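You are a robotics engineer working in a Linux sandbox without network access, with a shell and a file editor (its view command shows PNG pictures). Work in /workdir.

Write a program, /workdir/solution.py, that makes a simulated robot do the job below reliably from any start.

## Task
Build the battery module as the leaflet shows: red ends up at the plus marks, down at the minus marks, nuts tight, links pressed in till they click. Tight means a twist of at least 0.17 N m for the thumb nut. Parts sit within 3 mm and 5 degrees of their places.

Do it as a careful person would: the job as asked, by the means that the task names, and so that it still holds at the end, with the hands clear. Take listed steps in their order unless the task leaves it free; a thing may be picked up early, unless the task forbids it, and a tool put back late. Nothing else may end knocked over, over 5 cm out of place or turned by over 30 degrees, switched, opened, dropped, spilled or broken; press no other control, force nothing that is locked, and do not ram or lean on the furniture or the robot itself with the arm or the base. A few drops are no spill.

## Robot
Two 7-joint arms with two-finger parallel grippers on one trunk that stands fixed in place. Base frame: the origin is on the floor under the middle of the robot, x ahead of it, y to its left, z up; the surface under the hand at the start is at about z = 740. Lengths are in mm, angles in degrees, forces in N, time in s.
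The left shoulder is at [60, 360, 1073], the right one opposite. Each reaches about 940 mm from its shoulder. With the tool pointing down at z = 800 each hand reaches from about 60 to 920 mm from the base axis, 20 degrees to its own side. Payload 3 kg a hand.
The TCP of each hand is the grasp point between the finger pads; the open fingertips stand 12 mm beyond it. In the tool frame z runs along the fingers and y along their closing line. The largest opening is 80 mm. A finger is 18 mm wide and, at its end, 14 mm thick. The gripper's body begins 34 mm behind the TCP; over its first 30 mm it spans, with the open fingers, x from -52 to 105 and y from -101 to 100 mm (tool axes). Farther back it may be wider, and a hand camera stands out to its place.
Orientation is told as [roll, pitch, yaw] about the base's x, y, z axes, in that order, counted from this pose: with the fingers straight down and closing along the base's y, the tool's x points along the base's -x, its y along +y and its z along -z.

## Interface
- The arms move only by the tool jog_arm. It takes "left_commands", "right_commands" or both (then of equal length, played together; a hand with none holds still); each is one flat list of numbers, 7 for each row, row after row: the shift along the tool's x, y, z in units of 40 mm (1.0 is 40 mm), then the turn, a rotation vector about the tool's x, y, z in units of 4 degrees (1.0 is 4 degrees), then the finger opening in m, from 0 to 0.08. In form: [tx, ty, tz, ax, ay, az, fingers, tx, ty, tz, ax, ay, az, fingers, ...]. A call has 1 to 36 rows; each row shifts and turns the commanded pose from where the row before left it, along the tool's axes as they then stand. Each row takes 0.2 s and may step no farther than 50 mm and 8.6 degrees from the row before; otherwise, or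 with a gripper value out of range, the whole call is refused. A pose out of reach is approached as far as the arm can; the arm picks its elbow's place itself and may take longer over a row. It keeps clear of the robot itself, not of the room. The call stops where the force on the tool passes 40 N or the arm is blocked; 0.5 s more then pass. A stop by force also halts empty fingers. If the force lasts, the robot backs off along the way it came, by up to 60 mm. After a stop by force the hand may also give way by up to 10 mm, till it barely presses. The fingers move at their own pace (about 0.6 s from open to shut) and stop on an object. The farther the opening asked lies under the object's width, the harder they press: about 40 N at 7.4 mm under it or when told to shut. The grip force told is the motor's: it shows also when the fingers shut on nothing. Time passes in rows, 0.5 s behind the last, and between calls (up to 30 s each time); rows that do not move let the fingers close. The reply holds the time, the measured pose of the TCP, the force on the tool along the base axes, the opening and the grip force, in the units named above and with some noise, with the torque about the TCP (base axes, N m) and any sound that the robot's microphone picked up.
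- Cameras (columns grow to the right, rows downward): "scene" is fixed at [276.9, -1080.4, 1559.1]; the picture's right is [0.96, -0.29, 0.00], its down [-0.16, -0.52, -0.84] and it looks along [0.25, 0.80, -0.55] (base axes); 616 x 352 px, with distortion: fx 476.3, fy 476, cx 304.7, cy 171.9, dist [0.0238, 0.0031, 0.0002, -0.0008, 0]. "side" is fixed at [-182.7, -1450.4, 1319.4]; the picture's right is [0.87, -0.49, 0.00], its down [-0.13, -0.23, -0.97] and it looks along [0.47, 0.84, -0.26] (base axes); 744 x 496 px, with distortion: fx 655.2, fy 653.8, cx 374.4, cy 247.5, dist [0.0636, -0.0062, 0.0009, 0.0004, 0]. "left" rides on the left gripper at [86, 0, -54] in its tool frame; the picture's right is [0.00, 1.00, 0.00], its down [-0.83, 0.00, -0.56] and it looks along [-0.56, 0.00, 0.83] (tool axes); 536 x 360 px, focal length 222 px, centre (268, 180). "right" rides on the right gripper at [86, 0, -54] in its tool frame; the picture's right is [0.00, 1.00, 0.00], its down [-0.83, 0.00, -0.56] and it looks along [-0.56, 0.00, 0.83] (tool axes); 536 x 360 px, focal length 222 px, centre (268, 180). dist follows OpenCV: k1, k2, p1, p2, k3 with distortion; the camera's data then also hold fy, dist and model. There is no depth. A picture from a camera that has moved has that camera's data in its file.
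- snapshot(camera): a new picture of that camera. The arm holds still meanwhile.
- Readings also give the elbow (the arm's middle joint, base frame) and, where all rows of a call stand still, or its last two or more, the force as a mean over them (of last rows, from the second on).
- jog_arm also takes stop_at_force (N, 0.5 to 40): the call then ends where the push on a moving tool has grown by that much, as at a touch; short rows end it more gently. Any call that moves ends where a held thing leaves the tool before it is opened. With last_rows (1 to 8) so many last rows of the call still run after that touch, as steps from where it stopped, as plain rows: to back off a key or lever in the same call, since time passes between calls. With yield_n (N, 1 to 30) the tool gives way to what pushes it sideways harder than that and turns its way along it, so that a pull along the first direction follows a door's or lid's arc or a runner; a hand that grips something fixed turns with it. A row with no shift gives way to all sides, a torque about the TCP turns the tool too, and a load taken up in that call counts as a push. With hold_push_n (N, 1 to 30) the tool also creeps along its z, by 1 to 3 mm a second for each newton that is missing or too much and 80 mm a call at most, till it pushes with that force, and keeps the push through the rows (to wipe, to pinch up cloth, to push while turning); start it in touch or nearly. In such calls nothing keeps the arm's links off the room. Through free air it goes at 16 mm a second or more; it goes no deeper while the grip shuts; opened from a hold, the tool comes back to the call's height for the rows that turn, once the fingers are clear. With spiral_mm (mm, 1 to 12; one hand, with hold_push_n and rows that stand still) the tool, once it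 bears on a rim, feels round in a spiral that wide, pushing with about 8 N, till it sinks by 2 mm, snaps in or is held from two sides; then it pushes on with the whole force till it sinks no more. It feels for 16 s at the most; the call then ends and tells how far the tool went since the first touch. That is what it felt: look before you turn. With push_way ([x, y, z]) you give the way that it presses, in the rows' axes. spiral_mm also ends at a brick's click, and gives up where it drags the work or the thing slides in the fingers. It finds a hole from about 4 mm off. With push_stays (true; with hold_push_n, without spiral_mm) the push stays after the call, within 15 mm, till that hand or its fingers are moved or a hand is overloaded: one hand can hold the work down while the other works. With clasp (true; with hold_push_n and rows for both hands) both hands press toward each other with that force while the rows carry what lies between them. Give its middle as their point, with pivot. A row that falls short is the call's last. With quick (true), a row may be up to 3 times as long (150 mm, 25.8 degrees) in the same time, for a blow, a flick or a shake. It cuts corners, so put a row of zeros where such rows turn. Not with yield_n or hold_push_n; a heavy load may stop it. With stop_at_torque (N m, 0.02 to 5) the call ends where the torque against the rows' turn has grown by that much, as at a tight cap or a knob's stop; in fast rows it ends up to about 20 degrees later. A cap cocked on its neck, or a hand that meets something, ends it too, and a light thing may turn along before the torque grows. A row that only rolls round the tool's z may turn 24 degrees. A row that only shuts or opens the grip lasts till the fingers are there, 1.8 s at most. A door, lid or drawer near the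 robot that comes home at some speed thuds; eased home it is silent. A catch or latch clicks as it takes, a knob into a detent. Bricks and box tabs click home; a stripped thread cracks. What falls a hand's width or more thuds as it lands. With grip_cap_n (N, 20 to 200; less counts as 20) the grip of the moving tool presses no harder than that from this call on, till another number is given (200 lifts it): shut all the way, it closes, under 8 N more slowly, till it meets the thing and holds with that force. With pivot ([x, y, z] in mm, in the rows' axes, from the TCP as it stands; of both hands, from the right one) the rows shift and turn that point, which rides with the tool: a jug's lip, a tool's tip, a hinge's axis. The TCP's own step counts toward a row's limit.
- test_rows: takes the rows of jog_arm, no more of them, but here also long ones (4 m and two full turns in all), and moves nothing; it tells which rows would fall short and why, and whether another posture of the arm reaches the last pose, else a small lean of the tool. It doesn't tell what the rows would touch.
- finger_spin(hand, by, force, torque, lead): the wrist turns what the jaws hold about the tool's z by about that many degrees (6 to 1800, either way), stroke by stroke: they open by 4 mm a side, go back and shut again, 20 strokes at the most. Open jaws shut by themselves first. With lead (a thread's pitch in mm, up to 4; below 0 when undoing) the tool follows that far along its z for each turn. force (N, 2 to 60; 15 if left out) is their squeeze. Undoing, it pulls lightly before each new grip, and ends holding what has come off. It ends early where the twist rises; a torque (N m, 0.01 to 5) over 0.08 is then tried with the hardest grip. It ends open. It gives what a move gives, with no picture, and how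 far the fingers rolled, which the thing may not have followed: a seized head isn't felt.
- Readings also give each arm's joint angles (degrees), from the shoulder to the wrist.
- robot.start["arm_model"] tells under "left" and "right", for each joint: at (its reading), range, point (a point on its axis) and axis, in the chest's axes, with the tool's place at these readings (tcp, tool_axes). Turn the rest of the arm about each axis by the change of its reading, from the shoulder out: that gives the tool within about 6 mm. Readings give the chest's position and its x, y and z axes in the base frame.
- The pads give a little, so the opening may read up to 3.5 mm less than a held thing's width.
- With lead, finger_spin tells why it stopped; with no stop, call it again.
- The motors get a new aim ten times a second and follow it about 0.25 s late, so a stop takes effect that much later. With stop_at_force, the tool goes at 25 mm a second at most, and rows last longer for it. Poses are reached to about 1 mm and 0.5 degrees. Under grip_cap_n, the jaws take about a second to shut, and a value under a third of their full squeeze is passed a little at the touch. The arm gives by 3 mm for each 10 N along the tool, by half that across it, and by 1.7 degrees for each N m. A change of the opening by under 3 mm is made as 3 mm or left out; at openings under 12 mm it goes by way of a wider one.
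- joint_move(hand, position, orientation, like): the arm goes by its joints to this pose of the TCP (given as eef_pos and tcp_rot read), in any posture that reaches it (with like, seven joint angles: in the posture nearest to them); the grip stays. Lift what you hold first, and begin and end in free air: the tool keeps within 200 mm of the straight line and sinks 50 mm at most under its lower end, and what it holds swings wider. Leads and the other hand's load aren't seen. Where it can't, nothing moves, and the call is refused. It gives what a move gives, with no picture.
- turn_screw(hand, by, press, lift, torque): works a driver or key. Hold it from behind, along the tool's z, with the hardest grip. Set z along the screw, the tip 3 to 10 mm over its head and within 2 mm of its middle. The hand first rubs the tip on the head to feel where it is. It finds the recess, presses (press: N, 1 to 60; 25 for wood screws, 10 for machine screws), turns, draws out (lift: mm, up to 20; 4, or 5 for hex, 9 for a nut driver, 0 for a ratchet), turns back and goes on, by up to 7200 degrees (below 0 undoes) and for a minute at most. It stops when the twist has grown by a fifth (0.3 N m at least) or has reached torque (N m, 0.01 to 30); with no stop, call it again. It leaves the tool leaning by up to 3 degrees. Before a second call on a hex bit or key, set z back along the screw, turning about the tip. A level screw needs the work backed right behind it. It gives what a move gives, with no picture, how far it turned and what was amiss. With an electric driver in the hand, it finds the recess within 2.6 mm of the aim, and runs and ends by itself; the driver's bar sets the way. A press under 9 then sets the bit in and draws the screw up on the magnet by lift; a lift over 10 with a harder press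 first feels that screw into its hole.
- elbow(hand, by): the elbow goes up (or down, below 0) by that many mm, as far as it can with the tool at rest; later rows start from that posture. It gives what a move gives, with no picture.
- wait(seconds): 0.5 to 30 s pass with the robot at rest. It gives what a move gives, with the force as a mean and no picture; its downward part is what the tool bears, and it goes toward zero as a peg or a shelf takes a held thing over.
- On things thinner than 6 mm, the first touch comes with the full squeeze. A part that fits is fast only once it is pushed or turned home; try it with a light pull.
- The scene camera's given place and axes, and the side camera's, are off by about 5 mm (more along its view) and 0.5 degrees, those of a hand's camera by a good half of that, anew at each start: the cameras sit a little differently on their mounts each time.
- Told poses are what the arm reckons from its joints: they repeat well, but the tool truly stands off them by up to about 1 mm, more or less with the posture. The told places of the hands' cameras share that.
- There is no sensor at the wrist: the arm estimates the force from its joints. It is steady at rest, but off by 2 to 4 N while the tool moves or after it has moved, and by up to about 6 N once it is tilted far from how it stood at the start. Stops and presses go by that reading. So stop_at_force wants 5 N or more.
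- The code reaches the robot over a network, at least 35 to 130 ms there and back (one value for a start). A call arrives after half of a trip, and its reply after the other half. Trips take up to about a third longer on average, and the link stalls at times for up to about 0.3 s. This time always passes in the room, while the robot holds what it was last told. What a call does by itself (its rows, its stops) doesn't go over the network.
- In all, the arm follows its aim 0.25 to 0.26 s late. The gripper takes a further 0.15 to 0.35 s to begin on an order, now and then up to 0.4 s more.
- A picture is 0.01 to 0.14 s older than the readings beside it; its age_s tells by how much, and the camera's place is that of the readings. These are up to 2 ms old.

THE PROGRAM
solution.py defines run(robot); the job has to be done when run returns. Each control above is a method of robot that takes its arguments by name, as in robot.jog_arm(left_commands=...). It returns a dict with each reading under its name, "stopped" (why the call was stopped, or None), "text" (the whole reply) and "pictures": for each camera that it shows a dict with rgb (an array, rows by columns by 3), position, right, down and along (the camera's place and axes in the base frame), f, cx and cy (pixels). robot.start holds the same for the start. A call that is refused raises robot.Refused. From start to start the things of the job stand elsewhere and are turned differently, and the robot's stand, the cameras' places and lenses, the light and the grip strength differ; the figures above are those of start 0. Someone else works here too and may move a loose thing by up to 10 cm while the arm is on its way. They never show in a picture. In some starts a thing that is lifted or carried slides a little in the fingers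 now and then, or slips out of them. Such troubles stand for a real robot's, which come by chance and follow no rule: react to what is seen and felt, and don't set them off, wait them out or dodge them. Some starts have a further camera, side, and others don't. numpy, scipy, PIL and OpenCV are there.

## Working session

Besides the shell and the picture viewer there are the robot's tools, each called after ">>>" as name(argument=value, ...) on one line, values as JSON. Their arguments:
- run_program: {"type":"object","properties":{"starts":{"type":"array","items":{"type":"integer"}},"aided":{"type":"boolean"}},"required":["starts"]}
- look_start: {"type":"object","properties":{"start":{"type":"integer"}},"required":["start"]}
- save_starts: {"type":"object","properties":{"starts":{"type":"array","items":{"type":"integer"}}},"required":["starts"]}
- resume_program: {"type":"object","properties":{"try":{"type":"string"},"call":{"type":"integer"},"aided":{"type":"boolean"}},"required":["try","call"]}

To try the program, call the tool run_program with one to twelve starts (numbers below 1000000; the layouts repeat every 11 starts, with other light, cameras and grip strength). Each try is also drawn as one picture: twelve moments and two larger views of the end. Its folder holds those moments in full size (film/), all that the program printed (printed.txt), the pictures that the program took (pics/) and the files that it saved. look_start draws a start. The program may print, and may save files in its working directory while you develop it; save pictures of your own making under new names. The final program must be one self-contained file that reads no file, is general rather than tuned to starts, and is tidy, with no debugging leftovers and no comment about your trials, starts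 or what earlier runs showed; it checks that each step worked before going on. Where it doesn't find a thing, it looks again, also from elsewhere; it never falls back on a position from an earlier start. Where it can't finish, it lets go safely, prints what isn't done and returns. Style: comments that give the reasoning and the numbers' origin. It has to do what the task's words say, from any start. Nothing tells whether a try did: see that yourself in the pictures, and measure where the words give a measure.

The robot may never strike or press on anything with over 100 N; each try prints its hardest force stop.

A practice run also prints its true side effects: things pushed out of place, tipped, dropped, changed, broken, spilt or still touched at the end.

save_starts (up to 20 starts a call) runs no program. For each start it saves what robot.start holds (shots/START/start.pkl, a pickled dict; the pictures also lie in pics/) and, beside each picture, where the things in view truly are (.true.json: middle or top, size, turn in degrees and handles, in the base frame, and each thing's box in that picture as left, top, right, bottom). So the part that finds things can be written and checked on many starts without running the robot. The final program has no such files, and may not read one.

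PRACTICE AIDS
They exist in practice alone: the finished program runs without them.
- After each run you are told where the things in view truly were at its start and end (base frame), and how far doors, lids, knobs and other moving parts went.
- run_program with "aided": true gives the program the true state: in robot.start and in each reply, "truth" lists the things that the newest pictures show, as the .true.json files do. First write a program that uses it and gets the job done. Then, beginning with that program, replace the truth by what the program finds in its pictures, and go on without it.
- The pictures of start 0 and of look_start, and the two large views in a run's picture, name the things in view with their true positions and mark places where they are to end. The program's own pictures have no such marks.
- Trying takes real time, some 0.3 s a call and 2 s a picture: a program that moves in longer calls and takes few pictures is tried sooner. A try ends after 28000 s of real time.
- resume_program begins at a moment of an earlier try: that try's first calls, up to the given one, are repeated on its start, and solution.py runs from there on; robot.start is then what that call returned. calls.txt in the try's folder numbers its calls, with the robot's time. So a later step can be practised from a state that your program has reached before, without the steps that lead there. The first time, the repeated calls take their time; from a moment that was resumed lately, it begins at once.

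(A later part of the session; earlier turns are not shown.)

View /workdir/w/m0.png

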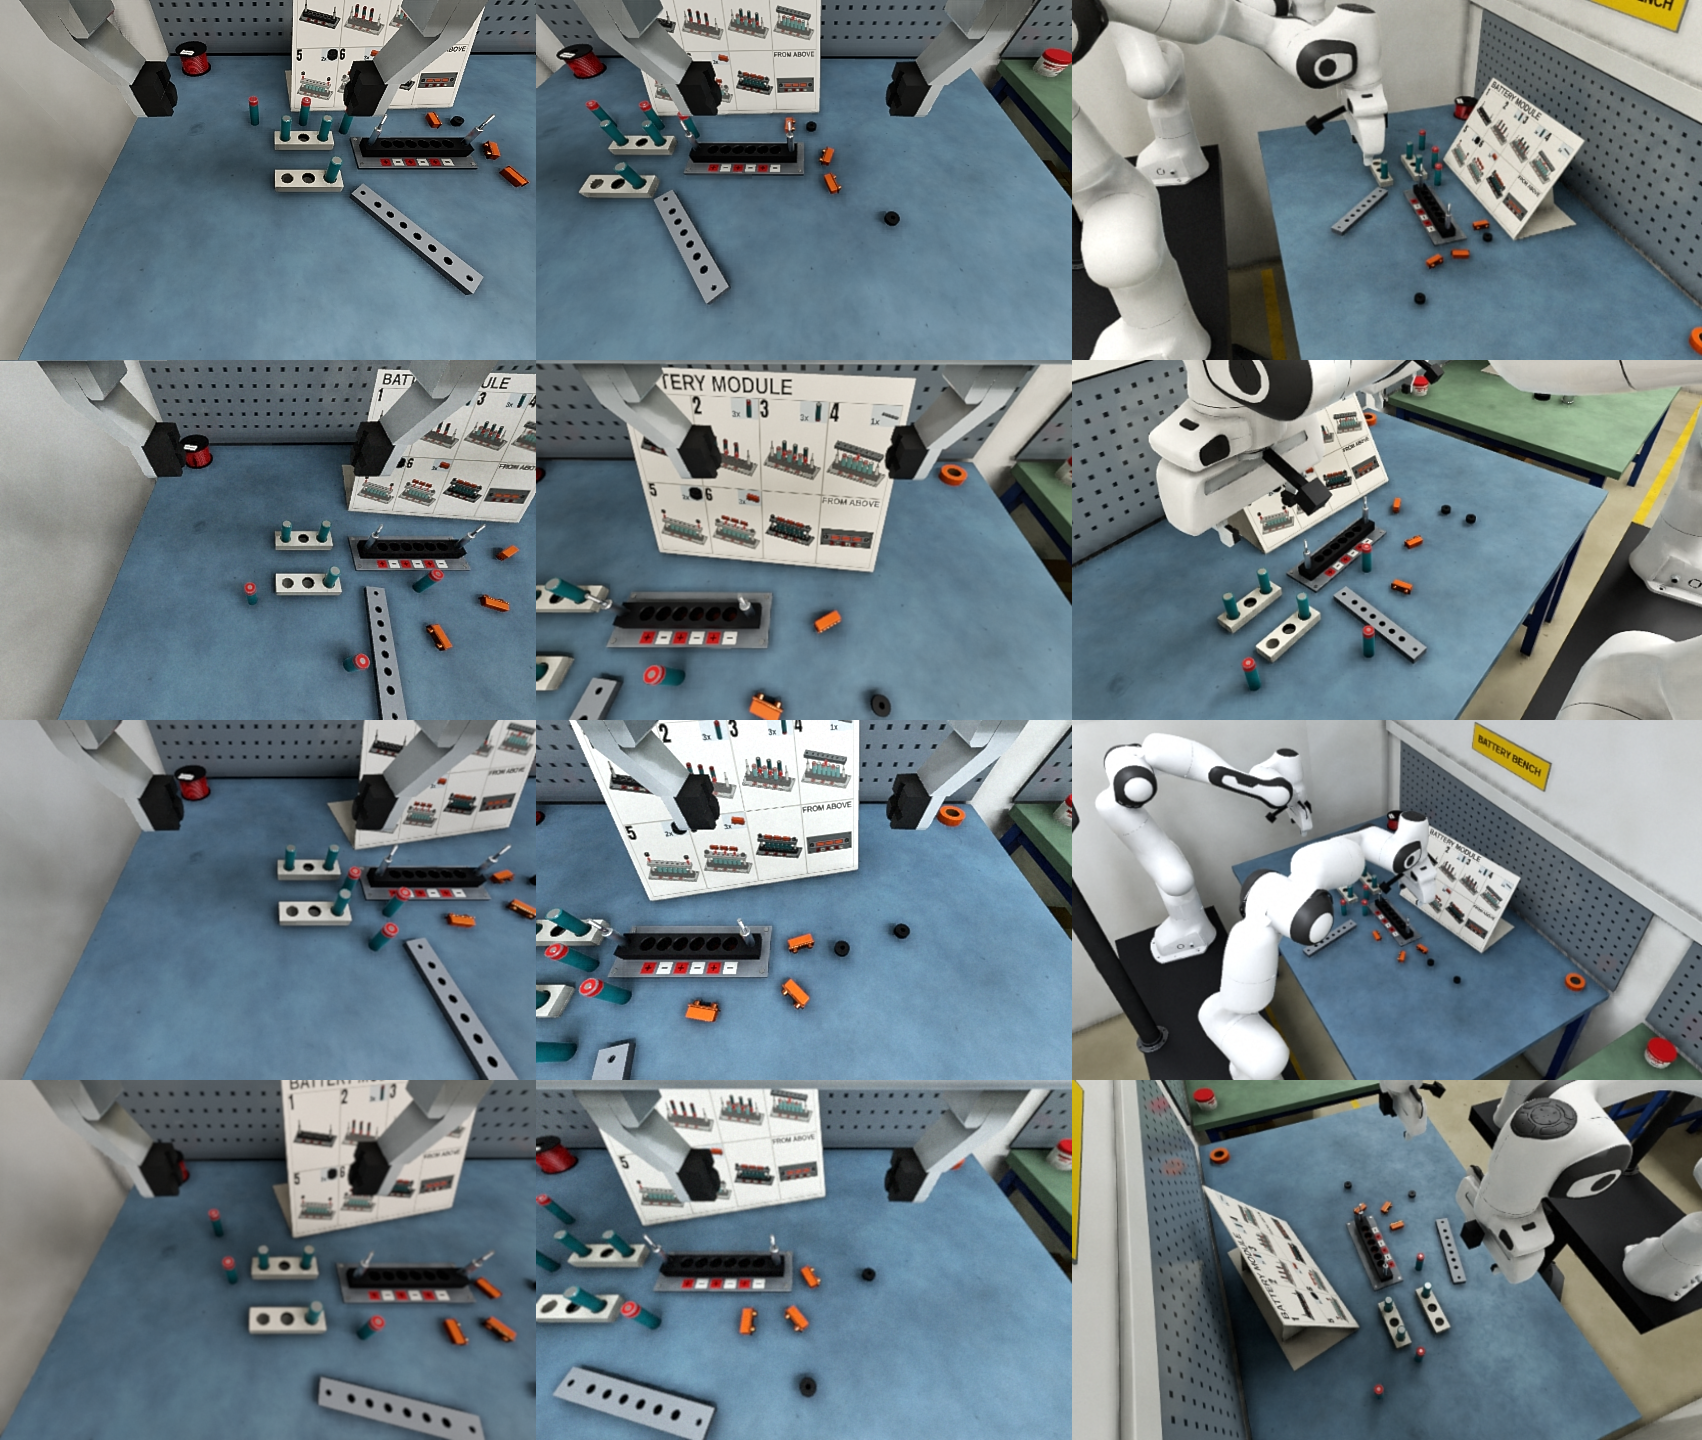

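View /workdir/w/m1.png

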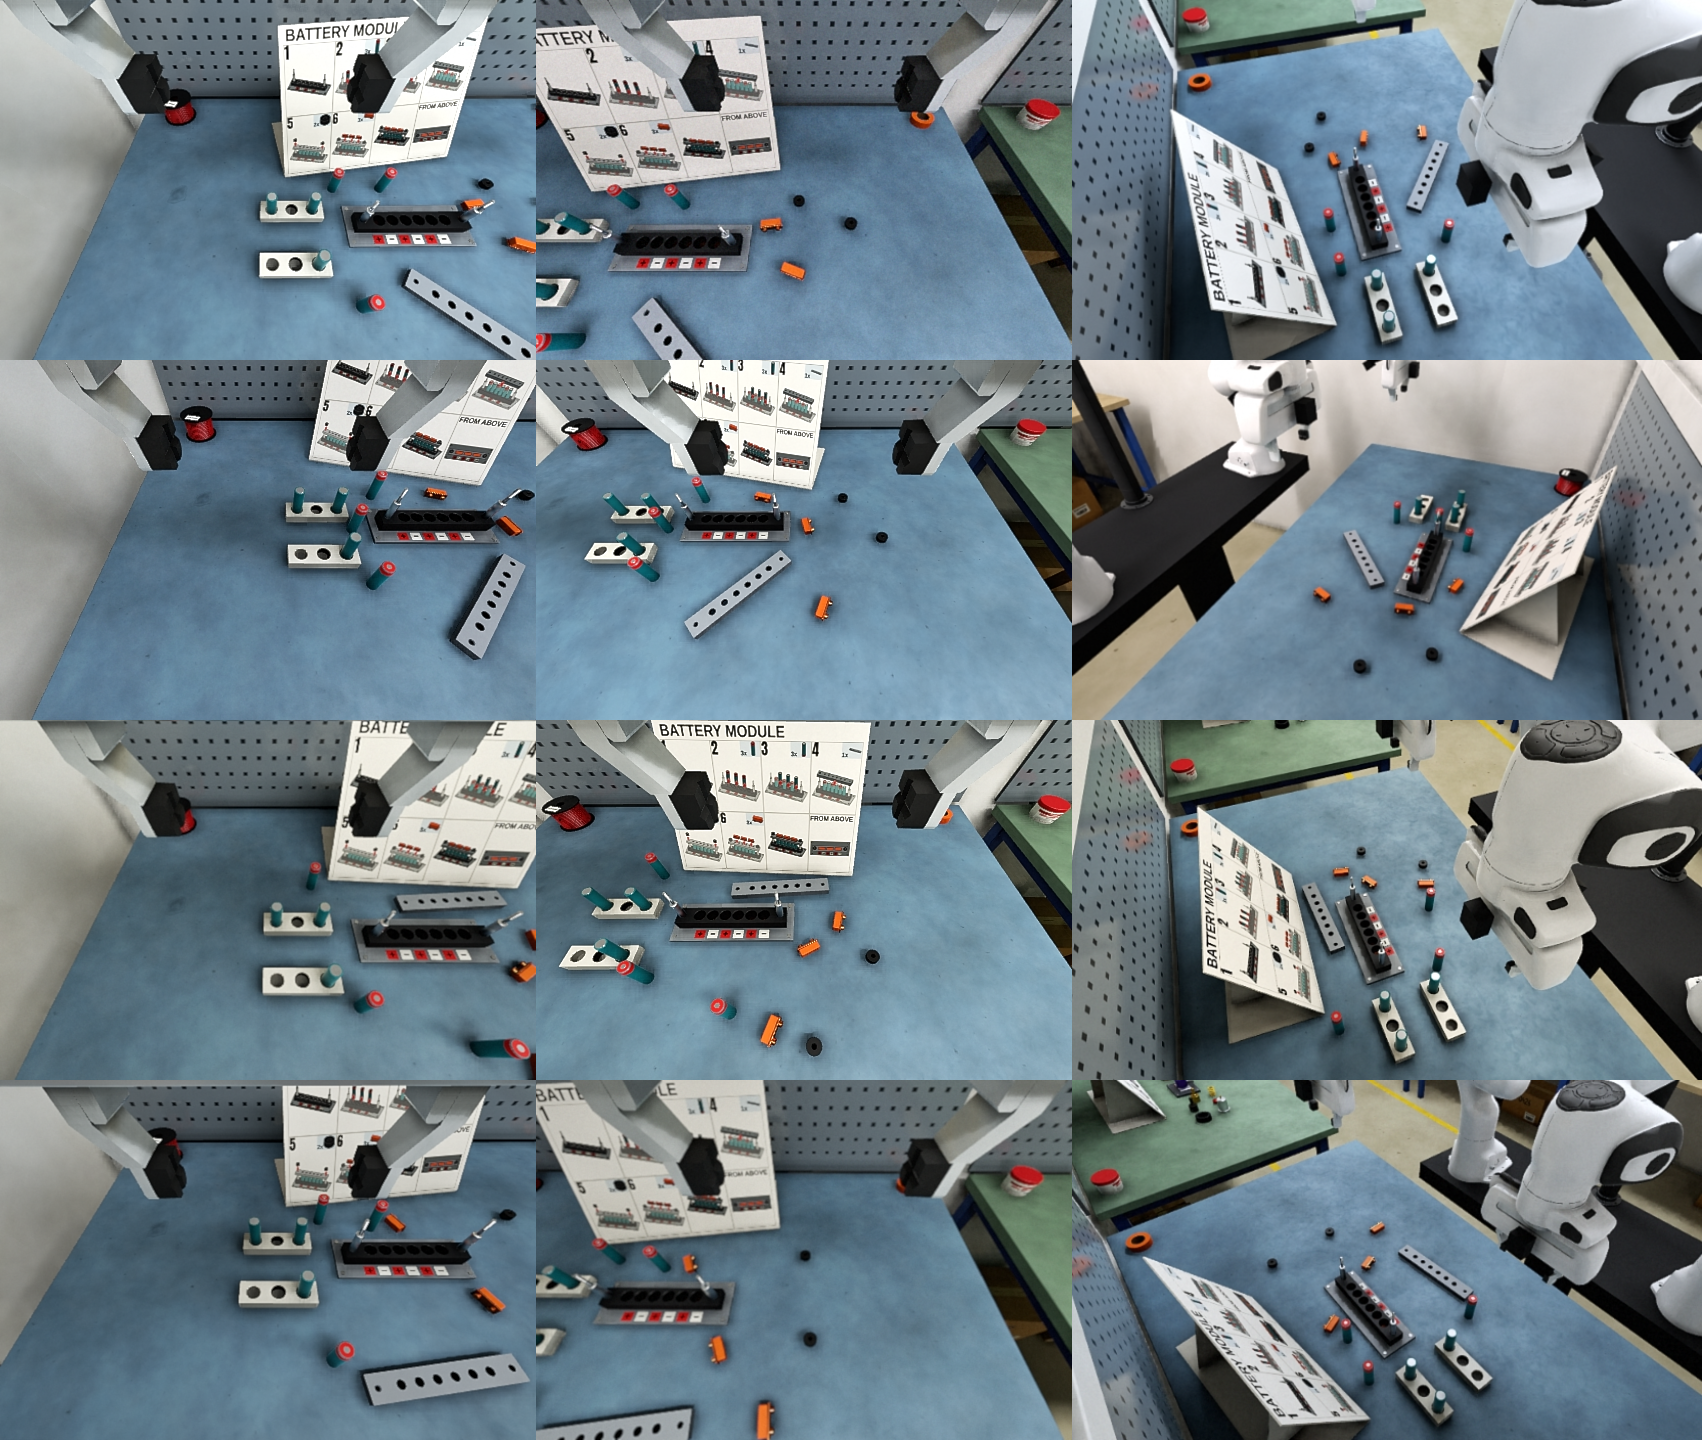

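View /workdir/w/m2.png

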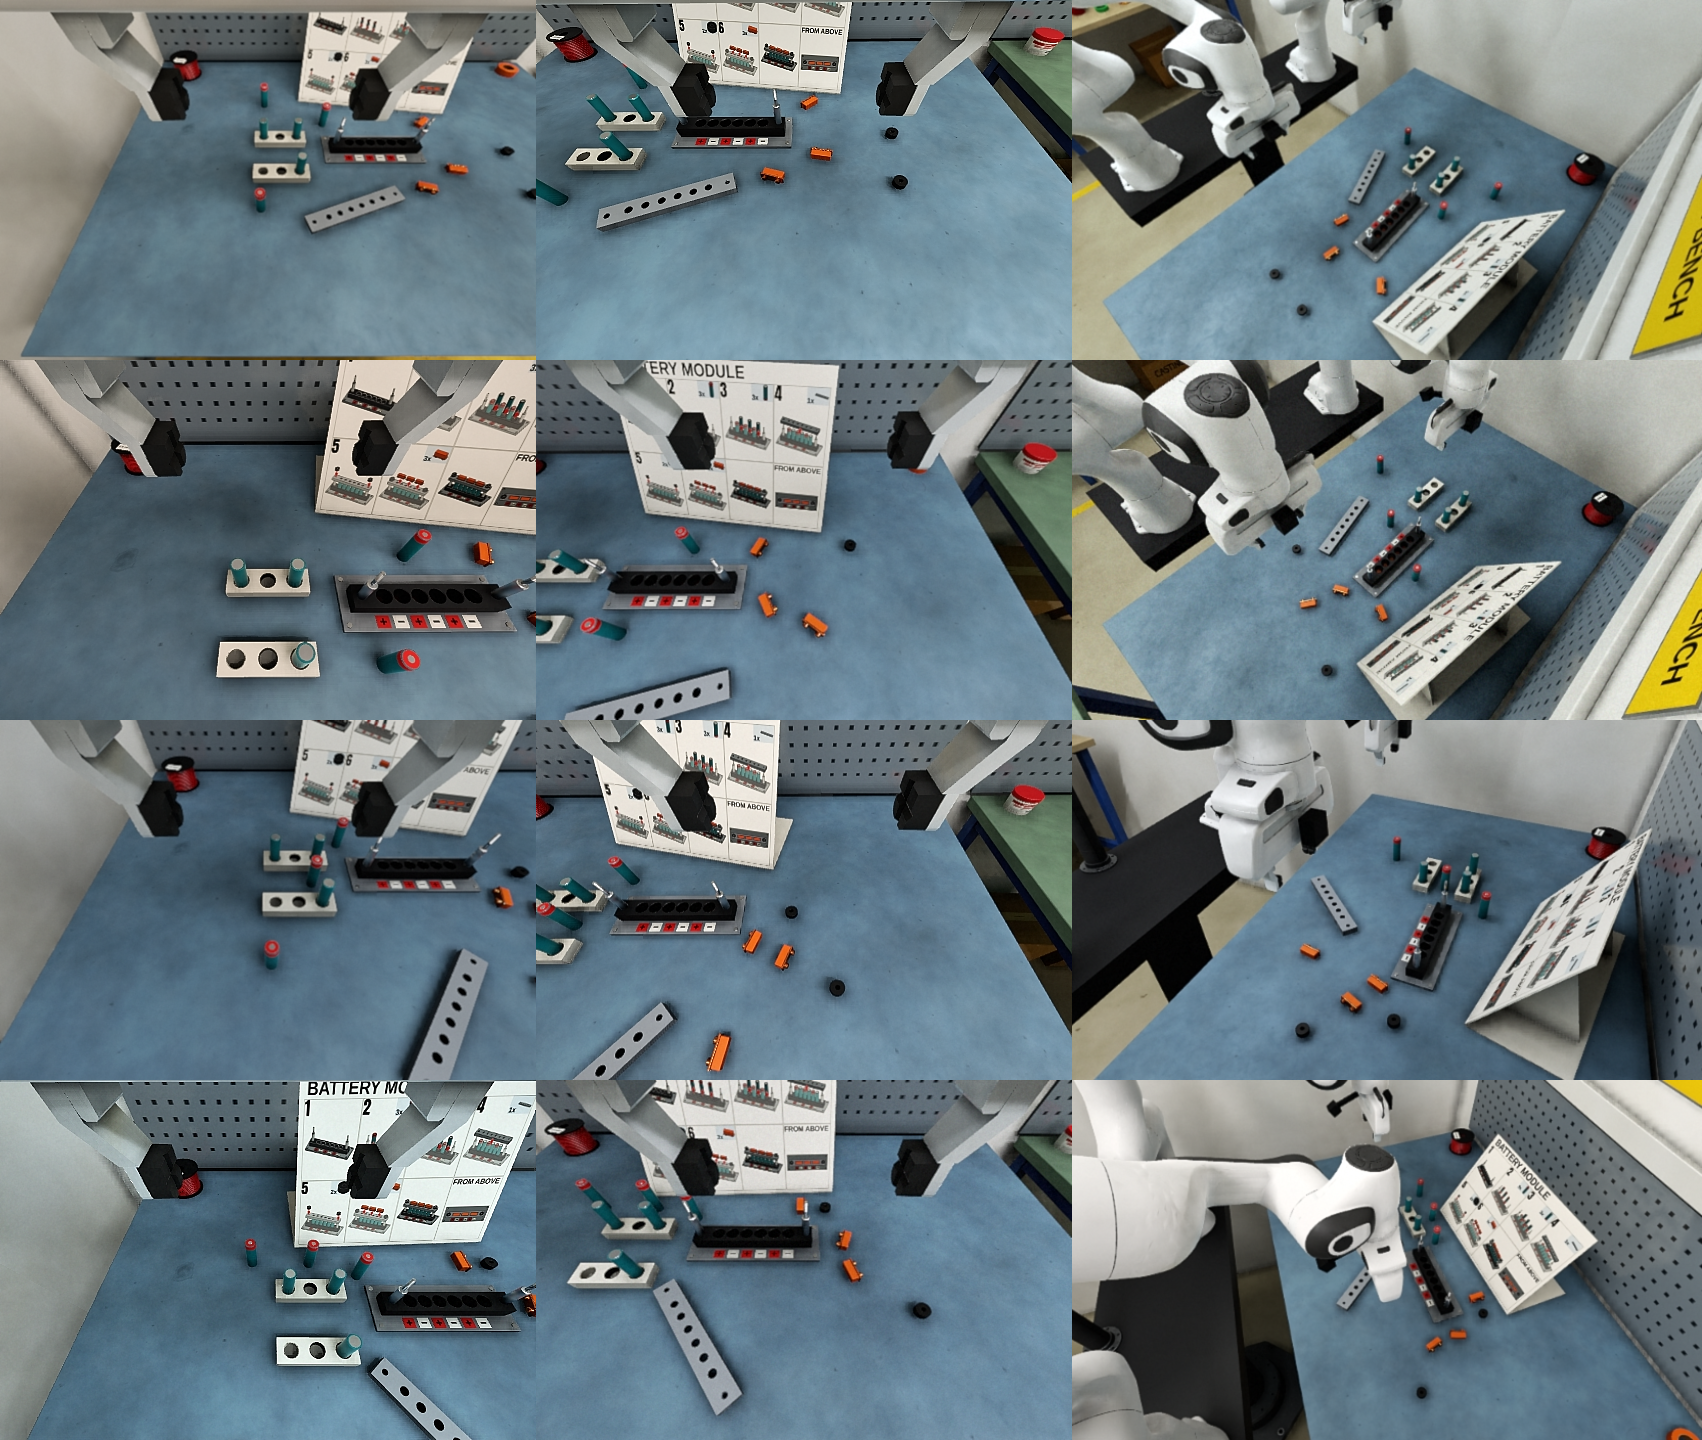

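```bash
cd /workdir; cat > w/lib0.py <<'E'
import numpy as np, cv2, pickle
from scipy.spatial.transform import Rotation as Rot
R0=np.diag([-1.,1.,-1.])
def rpy(r=0,p=0,y=0): return Rot.from_euler('xyz',[r,p,y],degrees=True).as_matrix()@R0
def torpy(R): return Rot.from_matrix(R@R0.T).as_euler('xyz',degrees=True)
class Arm:
    def __init__(s,robot,h,shared):
        s.robot=robot;s.h=h;s.sh=shared;s.grip=80.
    @property
    def r(s): return s.sh['r']
    @property
    def p(s): return np.array(s.r[s.h+'_eef_pos'],float)
    @property
    def R(s): return rpy(*s.r[s.h+'_tcp_rot'])
    def rows(s,way,step=40,turn=8):
        p,R=s.p,s.R;out=[]
        for q,Q,g in way:
            q=np.array(q,float)
            rv=Rot.from_matrix(R.T@Q).as_rotvec()
            n=int(max(1,np.ceil(np.linalg.norm(q-p)/step),np.ceil(np.degrees(np.linalg.norm(rv))/turn)))
            d=(q-p)/n
            for i in range(n):
                out.append([*(R.T@d/40),*(np.degrees(rv)/n/4),g/1000])
                R=R@Rot.from_rotvec(rv/n).as_matrix()
            p=q
        return out
    def jog(s,rows,**k):
        for i in range(0,len(rows),36):
            r=s.robot.jog_arm(**{s.h+'_commands':[float(x) for row in rows[i:i+36] for x in row]},**k)
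            s.sh['r']=r
            if r['stopped']: print('STOPPED',r['stopped']);break
        return r
    def go(s,p=None,R=None,g=None,step=40,turn=8,still=0,**k):
        if g is not None: s.grip=g
        p=s.p if p is None else p; R=s.R if R is None else R
        r=s.jog(s.rows([(p,R,s.grip)],step,turn)+[[0]*6+[s.grip/1000]]*still,**k)
        print(s.h,'go',np.round(p,1),np.round(torpy(R),1),'->',s.p,s.r[s.h+'_tcp_rot'],'F',r[s.h+'_ft_force'],'w',r[s.h+'_gripper_width'],r[s.h+'_finger_force'],'t',r['clock'],'J',r[s.h+'_joint angles'])
        return r
    def snap(s,name=None,cam=None):
        r=s.robot.snapshot(camera=cam or s.h)
        pic=r['pictures'][cam or s.h]
        if name: pickle.dump((pic,{k:v for k,v in r.items() if k!='pictures'}),open(name+'.pkl','wb'))
        return pic
def arms(robot):
    sh={'r':robot.start}
    return Arm(robot,'left',sh),Arm(robot,'right',sh)
E
cat > w/e1.py <<'E'
def run(robot):
    L,R=arms(robot)
    print([m for m in dir(robot) if not m.startswith('_')])
    r=L.go([450,400,1050],rpy())
    print(r['text'], list(r), list(r['pictures']))
    for i,(y,z,x) in enumerate([(40,985,770),(-60,985,760),(-160,985,750),(40,895,720),(-60,895,715),(-160,895,705)]):
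        R.go([x,y,z],rpy(0,-25,-6),still=2); R.snap(f'leaf{i}')
    R.go([640,-100,900],rpy())
    R.go([664,-170,800],rpy(0,0,-62),still=2); R.snap('link_up0')
    R.go([664,-170,785],rpy(0,0,28),still=2); R.snap('link_up1')
    R.go([640,-150,850],rpy(0,0,0))
    R.go([552,-82,850],rpy(0,0,-20),still=2); R.snap('link0')
    R.go([552,-82,785],rpy(0,0,-20),still=2); R.snap('link1')
    R.go([552,-82,785],rpy(0,0,70),still=2); R.snap('link2')
    R.go([552,-82,785],rpy(0,0,-110),still=2); R.snap('link3')
    R.go([555,-235,850],rpy(0,0,0))
    R.go([555,-235,785],rpy(0,0,0),still=2); R.snap('nut0')
    R.go([555,-235,900],rpy(0,0,0))
    R.go([690,40,900],rpy(0,0,0),still=2); R.snap('hold0')
    R.go([690,-20,870],rpy(0,0,0),still=2); R.snap('hold1')
    R.go([640,40,900],rpy(0,25,0),still=2); R.snap('hold2')
    R.go([500,-250,1000],rpy(0,0,0))
    L.go([472,162,900],rpy(0,0,0),still=2); L.snap('frame0')
    L.go([452,162,880],rpy(0,25,0),still=2); L.snap('frame1')
    L.go([590,243,860],rpy(0,0,0),still=2); L.snap('cell0')
    L.go([560,399,900],rpy(0,0,0))
    L.go([560,399,850],rpy(0,0,0),still=2); L.snap('cell1')
E
cat w/lib0.py w/e1.py > solution.py
```

```text
(no output)
```

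>>> run_program(starts=[1], aided=true)

```text
start 1: the program ran to its end; ended at 56 s after 47 calls; force stops 0; side effects: none; picture: runs/002_start1/film.png
truly, at the start (base frame, mm): lithium cell middle [444.0, 225.0, 775.0], turned 97.0 degrees; lithium cell middle [586.0, 53.0, 775.0], turned 142.0 degrees; lithium cell middle [590.0, 243.0, 780.0], turned -90.0 degrees; lithium cell middle [700.0, 327.0, 780.0], turned -90.0 degrees; lithium cell middle [560.0, 399.0, 775.0], turned 75.0 degrees; lithium cell middle [700.0, 243.0, 780.0], turned -90.0 degrees; top frame middle [472.0, 162.0, 747.0], turned -7.0 degrees; thumb nut middle [555.0, -235.0, 748.0], turned 19.0 degrees; thumb nut middle [486.0, -241.0, 748.0], turned -80.0 degrees; cell link middle [488.0, 56.0, 748.0], turned 12.0 degrees; cell link middle [552.0, -82.0, 748.0], turned -110.0 degrees; cell link middle [664.0, -170.0, 751.0], turned -62.0 degrees; leaflet middle [874.0, -62.0, 873.0], turned -96.0 degrees
truly, at the end (base frame, mm): lithium cell middle [444.0, 225.0, 775.0], turned 97.0 degrees; lithium cell middle [586.0, 53.0, 775.0], turned 142.0 degrees; lithium cell middle [590.0, 243.0, 780.0], turned -90.0 degrees; lithium cell middle [700.0, 327.0, 780.0], turned -90.0 degrees; lithium cell middle [560.0, 399.0, 775.0], turned 75.0 degrees; lithium cell middle [700.0, 243.0, 780.0], turned -90.0 degrees; top frame middle [472.0, 162.0, 747.0], turned -7.0 degrees; thumb nut middle [555.0, -235.0, 748.0], turned 19.0 degrees; thumb nut middle [486.0, -241.0, 748.0], turned -80.0 degrees; cell link middle [488.0, 56.0, 748.0], turned 12.0 degrees; cell link middle [552.0, -82.0, 748.0], turned -110.0 degrees; cell link middle [664.0, -170.0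, 751.0], turned -62.0 degrees; leaflet middle [874.0, -62.0, 873.0], turned -96.0 degrees
-0.3, 0.0, -19.9] F [1.0, -1.7, -0.8] w 80.0 0.1 t 22.1 J [20.5, 22.9, 8.9, 123.9, -6.5, 33.9, 53.9]
right go [552 -82 785] [  0.   0. -20.] -> [552.9 -81.7 784.7] [0.0, -0.2, -19.8] F [0.3, 0.2, -1.2] w 80.0 0.2 t 23.5 J [21.8, 31.5, 7.0, 122.5, -8.6, 26.2, 55.3]
right go [552 -82 785] [ 0.  0. 70.] -> [551.5 -82.6 784.6] [0.2, -0.1, 69.6] F [0.8, 0.4, -0.9] w 80.0 0.2 t 26.9 J [2.6, 34.7, 24.9, 121.5, -28.6, 29.5, -20.7]
right go [552 -82 785] [   0.    0. -110.] -> [551.3 -82.1 784.8] [0.1, 0.1, -109.9] F [-0.2, 0.4, -2.4] w 80.0 0.2 t 32.5 J [57.2, 34.9, -25.7, 121.5, 30.2, 29.6, 118.8]
right go [ 555 -235  850] [0. 0. 0.] -> [ 555.6 -235.3  850.3] [0.1, 0.1, 0.0] F [1.3, 0.8, -1.2] w 80.0 0.1 t 36.0 J [30.9, 16.6, -15.8, 135.2, 9.4, 29.3, 7.4]
right go [ 555 -235  785] [0. 0. 0.] -> [ 555.1 -235.   784.8] [0.1, 0.1, 0.0] F [0.7, -1.7, 0.9] w 80.0 0.0 t 37.3 J [27.7, 26.3, -11.6, 133.6, 14.5, 21.3, 3.6]
right go [ 555 -235  900] [0. 0. 0.] -> [ 554.2 -235.1  899.9] [-0.1, 0.0, 0.0] F [1.5, -0.9, -0.5] w 80.0 0.0 t 38.5 J [31.6, 9.6, -17.2, 135.3, 4.8, 35.6, 10.8]
right go [690  40 900] [0. 0. 0.] -> [690.4  40.5 900. ] [-0.1, 0.1, 0.0] F [2.0, -0.6, -1.5] w 80.0 0.1 t 41.1 J [39.8, 47.1, -10.4, 73.7, 8.8, 60.0, 28.2]
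right go [690 -20 870] [0. 0. 0.] -> [690.  -19.8 870.4] [0.0, 0.0, 0.0] F [1.7, -0.1, -2.3] w 80.0 0.1 t 42.5 J [36.8, 43.3, -10.7, 85.2, 9.2, 52.4, 23.4]
right go [640  40 900] [ 0. 25.  0.] -> [640.1  39.8 899.4] [0.2, 24.9, 0.2] F [-0.6, 0.3, -0.7] w 80.0 0.0 t 44.2 J [33.0, 56.0, -3.8, 55.1, 15.5, 90.8, 27.3]
right go [ 500 -250 1000] [0. 0. 0.] -> [ 498.9 -249.3  999.9] [-0.2, -0.2, 0.1] F [1.0, 0.2, -1.0] w 80.0 0.0 t 46.6 J [30.3, -11.3, -16.0, 142.3, -4.4, 48.5, 17.4]
left go [472 162 900] [0. 0. 0.] -> [471.1 161.8 900. ] [0.0, -0.1, 0.0] F [0.5, 0.1, 1.2] w 80.0 0.0 t 49.2 J [10.8, 1.8, 14.9, 145.8, -0.9, 32.4, 26.3]
left go [452 162 880] [ 0. 25.  0.] -> [452.4 162.2 880.3] [-0.1, 24.9, -0.3] F [-0.1, 1.0, 2.6] w 80.0 0.1 t 51.0 J [8.8, 12.2, 14.6, 132.2, 7.8, 59.2, 18.1]
left go [590 243 860] [0. 0. 0.] -> [589.3 244.4 859.6] [0.2, 0.3, 0.1] F [-0.4, -1.6, 2.0] w 80.0 0.1 t 53.0 J [5.4, 18.7, 6.8, 128.8, -4.2, 33.0, 15.4]
left go [560 399 900] [0. 0. 0.] -> [559.9 397.9 900. ] [-0.1, 0.0, -0.1] F [-1.8, -2.3, 1.3] w 80.0 0.1 t 54.5 J [-6.4, 8.0, 2.0, 137.0, -0.4, 35.0, -4.2]
left go [560 399 850] [0. 0. 0.] -> [559.9 399.3 850. ] [0.1, 0.0, -0.1] F [0.3, 0.8, 3.7] w 80.0 0.1 t 55.9 J [-6.3, 14.8, 1.7, 137.2, -1.1, 28.0, -3.7]
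```

```bash
cd /workdir; ls -R runs/002_start1 | head -80; head -40 runs/002_start1/printed.txt; head -8 runs/002_start1/calls.txt
cat > w/v.py <<'E'
import sys,pickle,cv2,numpy as np,glob
# v.py out cols scale files...
out,cols,sc=sys.argv[1],int(sys.argv[2]),float(sys.argv[3])
ims=[]
for f in sys.argv[4:]:
    crop=None
    if '@' in f: f,c=f.split('@'); crop=list(map(int,c.split(',')))
    if f.endswith('.pkl'):
        im=pickle.load(open(f,'rb'))[0]['rgb'][:,:,::-1]; im=cv2.rotate(im,cv2.ROTATE_180)
    else:
        im=cv2.imread(f)
        if im.shape[:2]==(360,536): im=cv2.rotate(im,cv2.ROTATE_180)
    if crop: im=im[crop[1]:crop[3],crop[0]:crop[2]]
    im=cv2.resize(im,None,fx=sc,fy=sc,interpolation=cv2.INTER_CUBIC)
    cv2.putText(im,f.split('/')[-1],(3,12),0,0.4,(0,255,255),1)
    ims.append(im)
H=max(i.shape[0] for i in ims);W=max(i.shape[1] for i in ims)
rows=(len(ims)+cols-1)//cols
o=np.zeros((rows*H,cols*W,3),np.uint8)
for k,i in enumerate(ims): o[k//cols*H:k//cols*H+i.shape[0],k%cols*W:k%cols*W+i.shape[1]]=i
cv2.imwrite(out,o)
E
d=runs/002_start1; f=$(dirname $(find $d -name leaf0.pkl)); echo $f; python3 w/v.py w/o.png 3 1.2 $f/leaf?.pkl
```

```text
runs/002_start1:
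calls.txt
cell0.pkl
cell1.pkl
film
film.png
frame0.pkl
frame1.pkl
hold0.pkl
hold1.pkl
hold2.pkl
leaf0.pkl
leaf1.pkl
leaf2.pkl
leaf3.pkl
leaf4.pkl
leaf5.pkl
link0.pkl
link1.pkl
link2.pkl
link3.pkl
link_up0.pkl
link_up1.pkl
nut0.pkl
pics
printed.txt
solution.py

runs/002_start1/film:
00_0s.png
01_6s.png
02_12s.png
03_12s.png
04_19s.png
05_27s.png
06_32s.png
07_39s.png
08_44s.png
09_44s.png
10_51s.png
11_56s.png

runs/002_start1/pics:
000_left.json
000_left.png
000_right.json
000_right.png
000_scene.json
000_scene.png
000_side.json
000_side.png
003_right.json
003_right.png
005_right.json
005_right.png
008_right.json
008_right.png
010_right.json
010_right.png
012_right.json
012_right.png
015_right.json
015_right.png
018_right.json
018_right.png
021_right.json
021_right.png
024_right.json
024_right.png
026_right.json
026_right.png
029_right.json
029_right.png
032_right.json
032_right.png
035_right.json
035_right.png
039_right.json
039_right.png
041_right.json
['Refused', 'start']
left go [ 450  400 1050] [0. 0. 0.] -> [ 449.8  399.7 1050.1] [0.0, -0.2, 0.0] F [1.0, -1.2, 2.2] w 80.0 0.0 t 1.1 J [-1.7, -26.2, -4.0, 148.6, -2.0, 57.5, -4.2]
clock: 1.1
left_eef_pos: [449.8, 399.7, 1050.1]
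left_tcp_rot: [0.0, -0.2, 0.0]
left_ft_force: [1.0, -1.2, 2.2]
left_moment: [0.16, -0.01, 0.02]
left_gripper_width: 80.0
left_finger_force: 0.0
left_joint angles: [-1.7, -26.2, -4.0, 148.6, -2.0, 57.5, -4.2]
left_elbow: [-6.2, 363.9, 1393.0]
right_eef_pos: [655.2, -130.7, 1068.0]
right_tcp_rot: [0.1, 0.0, -0.2]
right_ft_force: [-0.2, -0.3, -1.0]
right_moment: [0.09, 0.0, 0.05]
right_gripper_width: 80.0
right_finger_force: 0.1
right_joint angles: [17.4, 15.8, 4.1, 98.1, -1.1, 66.1, 21.9]
right_elbow: [216.0, -304.8, 1355.2]
left joints allow a turn about the tool's z of: [250.0, -170.0]
chest position: [-0.1, -0.0, 1072.9]
chest axes: [[1.0, 0.0, 0.0], [0.0, 1.0, 0.0001], [0.0, -0.0001, 1.0]] ['stopped', 'text', 'clock', 'left_eef_pos', 'left_tcp_rot', 'left_ft_force', 'left_moment', 'left_gripper_width', 'left_finger_force', 'left_joint angles', 'left_elbow', 'right_eef_pos', 'right_tcp_rot', 'right_ft_force', 'right_moment', 'right_gripper_width', 'right_finger_force', 'right_joint angles', 'right_elbow', "left joints allow a turn about the tool's z of", 'chest position', 'chest axes', 'truth', 'pictures'] []
right go [770  40 985] [ -0. -25.  -6.] -> [769.1  40.3 984.6] [-0.1, -24.9, -6.1] F [2.1, -0.8, -1.0] w 80.0 0.1 t 3.3 J [33.2, 44.7, -2.2, 71.0, -19.1, 46.0, 49.1]
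right go [760 -60 985] [ -0. -25.  -6.] -> [760.6 -60.5 985.3] [0.0, -25.2, -6.0] F [1.6, -0.7, -0.2] w 80.0 0.1 t 4.9 J [27.0, 33.1, -2.9, 91.1, -19.2, 35.5, 44.5]
right go [ 750 -160  985] [ -0. -25.  -6.] -> [ 750.5 -159.8  985.1] [0.4, -25.0, -6.1] F [0.2, -1.4, -1.5] w 80.0 0.0 t 6.5 J [19.3, 25.4, -2.8, 104.2, -17.0, 28.2, 36.5]
right go [720  40 895] [ -0. -25.  -6.] -> [719.4  39.5 893.5] [-0.4, -24.8, -5.8] F [2.5, -0.5, -1.4] w 80.0 0.0 t 8.7 J [37.2, 43.4, -5.6, 86.8, -22.7, 32.8, 57.1]
right go [715 -60 895] [ -0. -25.  -6.] -> [715.3 -59.9 895.2] [0.1, -25.0, -5.9] F [2.3, -1.6, -1.2] w 80.0 0.1 t 10.2 J [31.2, 34.7, -6.9, 102.8, -23.8, 23.0, 52.6]
right go [ 705 -160  895] [ -0. -25.  -6.] -> [ 704.8 -160.4  894.7] [0.1, -25.0, -5.9] F [1.3, -0.4, -1.7] w 80.0 0.2 t 11.8 J [23.8, 28.3, -7.6, 114.9, -24.1, 15.3, 45.8]
right go [ 640 -100  900] [0. 0. 0.] -> [ 639.7 -100.   899.6] [0.0, 0.0, -0.2] F [2.3, -1.4, -1.0] w 80.0 0.1 t 13.2 J [16.0, 27.1, 8.8, 107.8, -5.6, 45.5, 28.0]
right go [ 664 -170  800] [  0.   0. -62.] -> [ 664.8 -169.8  800.5] [0.1, -0.1, -61.9] F [0.9, -0.1, -0.1] w 80.0 0.2 t 15.8 J [21.4, 37.4, -4.0, 107.5, 4.1, 35.0, 76.8]
right go [ 664 -170  785] [ 0.  0. 28.] -> [ 663.7 -169.9  785.1] [0.2, 0.1, 27.9] F [1.7, -0.7, -0.8] w 80.0 0.1 t 19.2 J [3.7, 40.3, 14.0, 106.7, -15.5, 34.9, -0.6]
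right go [ 640 -150  850] [0. 0. 0.] -> [ 639.6 -150.3  849.5] [-0.1, -0.2, 0.0] F [1.6, 0.5, -2.4] w 80.0 0.0 t 20.6 J [9.7, 29.8, 10.5, 112.6, -8.7, 38.2, 25.7]
right go [552 -82 850] [  0.   0. -20.] -> [551.7 -81.3 850.4] [-0.3, 0.0, -19.9] F [1.0, -1.7, -0.8] w 80.0 0.1 t 22.1 J [20.5, 22.9, 8.9, 123.9, -6.5, 33.9, 53.9]
right go [552 -82 785] [  0.   0. -20.] -> [552.9 -81.7 784.7] [0.0, -0.2, -19.8] F [0.3, 0.2, -1.2] w 80.0 0.2 t 23.5 J [21.8, 31.5, 7.0, 122.5, -8.6, 26.2, 55.3]
right go [552 -82 785] [ 0.  0. 70.] -> [551.5 -82.6 784.6] [0.2, -0.1, 69.6] F [0.8, 0.4, -0.9] w 80.0 0.2 t 26.9 J [2.6, 34.7, 24.9, 121.5, -28.6, 29.5, -20.7]
right go [552 -82 785] [   0.    0. -110.] -> [551.3 -82.1 784.8] [0.1, 0.1, -109.9] F [-0.2, 0.4, -2.4] w 80.0 0.2 t 32.5 J [57.2, 34.9, -25.7, 121.5, 30.2, 29.6, 118.8]
right go [ 555 -235  850] [0. 0. 0.] -> [ 555.6 -235.3  850.3] [0.1, 0.1, 0.0] F [1.3, 0.8, -1.2] w 80.0 0.1 t 36.0 J [30.9, 16.6, -15.8, 135.2, 9.4, 29.3, 7.4]
right go [ 555 -235  785] [0. 0. 0.] -> [ 555.1 -235.   784.8] [0.1, 0.1, 0.0] F [0.7, -1.7, 0.9] w 80.0 0.0 t 37.3 J [27.7, 26.3, -11.6, 133.6, 14.5, 21.3, 3.6]
right go [ 555 -235  900] [0. 0. 0.] -> [ 554.2 -235.1  899.9] [-0.1, 0.0, 0.0] F [1.5, -0.9, -0.5] w 80.0 0.0 t 38.5 J [31.6, 9.6, -17.2, 135.3, 4.8, 35.6, 10.8]
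right go [690  40 900] [0. 0. 0.] -> [690.4  40.5 900. ] [-0.1, 0.1, 0.0] F [2.0, -0.6, -1.5] w 80.0 0.1 t 41.1 J [39.8, 47.1, -10.4, 73.7, 8.8, 60.0, 28.2]
1 1.1 s jog_arm
2 3.3 s jog_arm
3 3.3 s snapshot
4 4.9 s jog_arm
5 4.9 s snapshot
6 6.5 s jog_arm
7 6.5 s snapshot
8 8.7 s jog_arm
runs/002_start1
```

View /workdir/w/o.png

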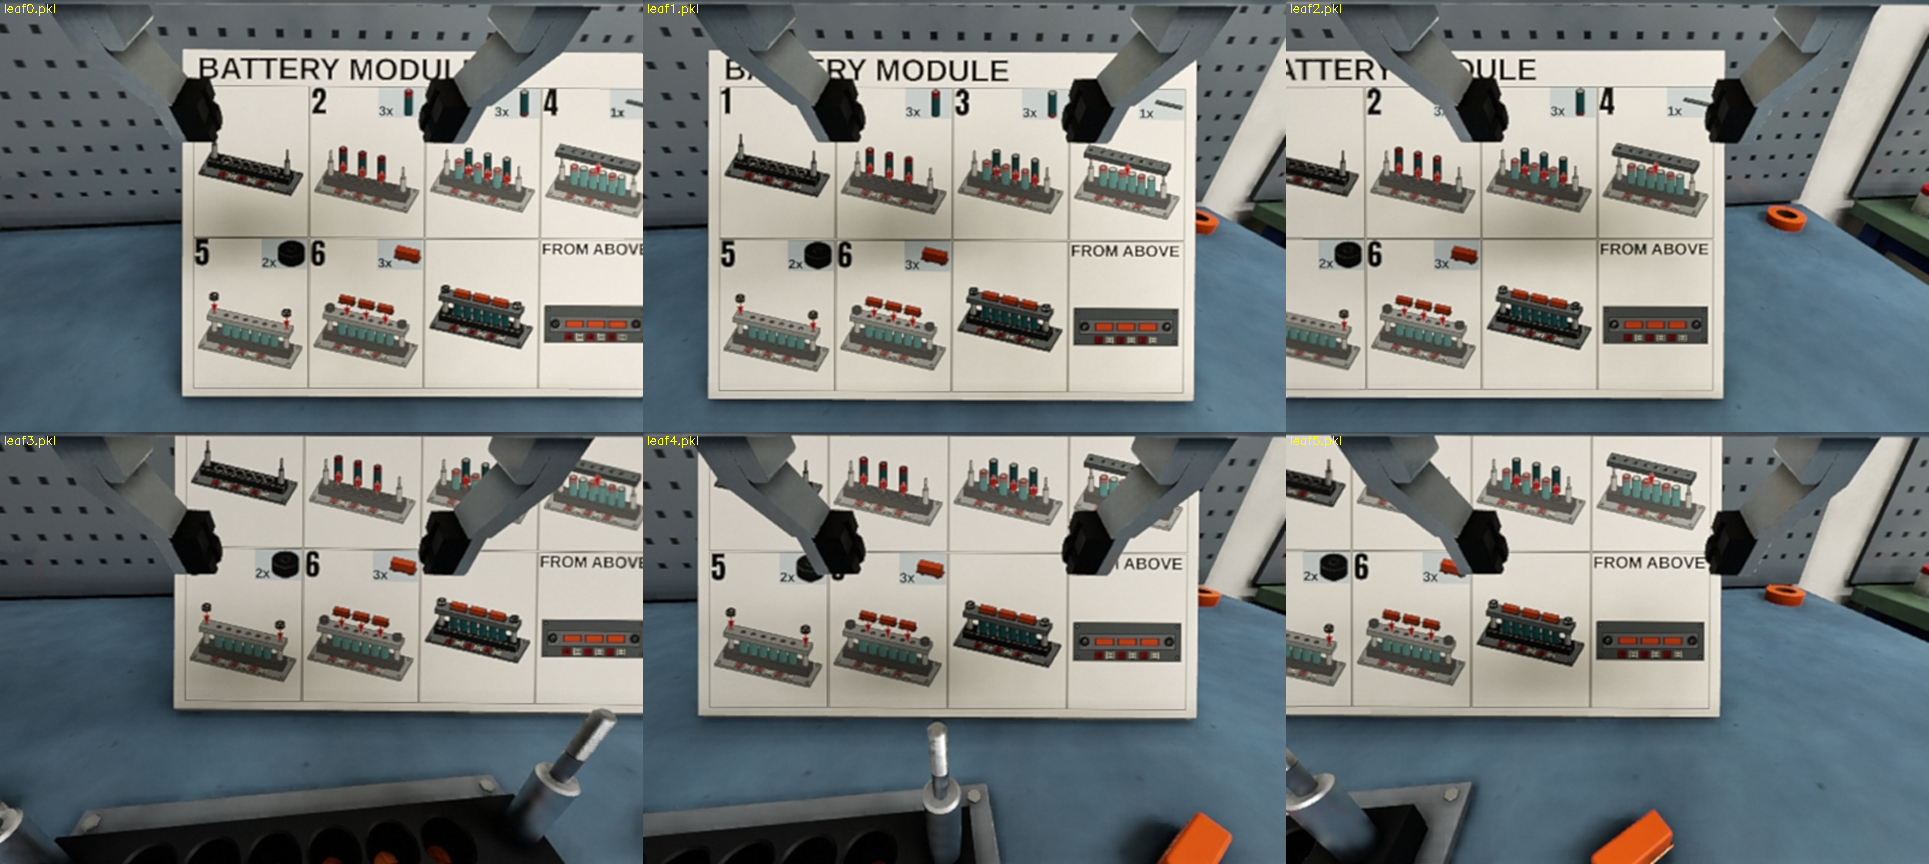

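```bash
cd /workdir; f=runs/002_start1; python3 w/v.py w/o.png 3 4 $f/link_up0.pkl@198,80,338,200 $f/link_up1.pkl@198,80,338,200 $f/link1.pkl@198,80,338,200 $f/link2.pkl@198,80,338,200 $f/link3.pkl@198,80,338,200 $f/nut0.pkl@198,80,338,200;  python3 w/v.py w/o2.png 3 1.2 $f/hold?.pkl $f/frame?.pkl $f/cell0.pkl
```

```text
(no output)
```

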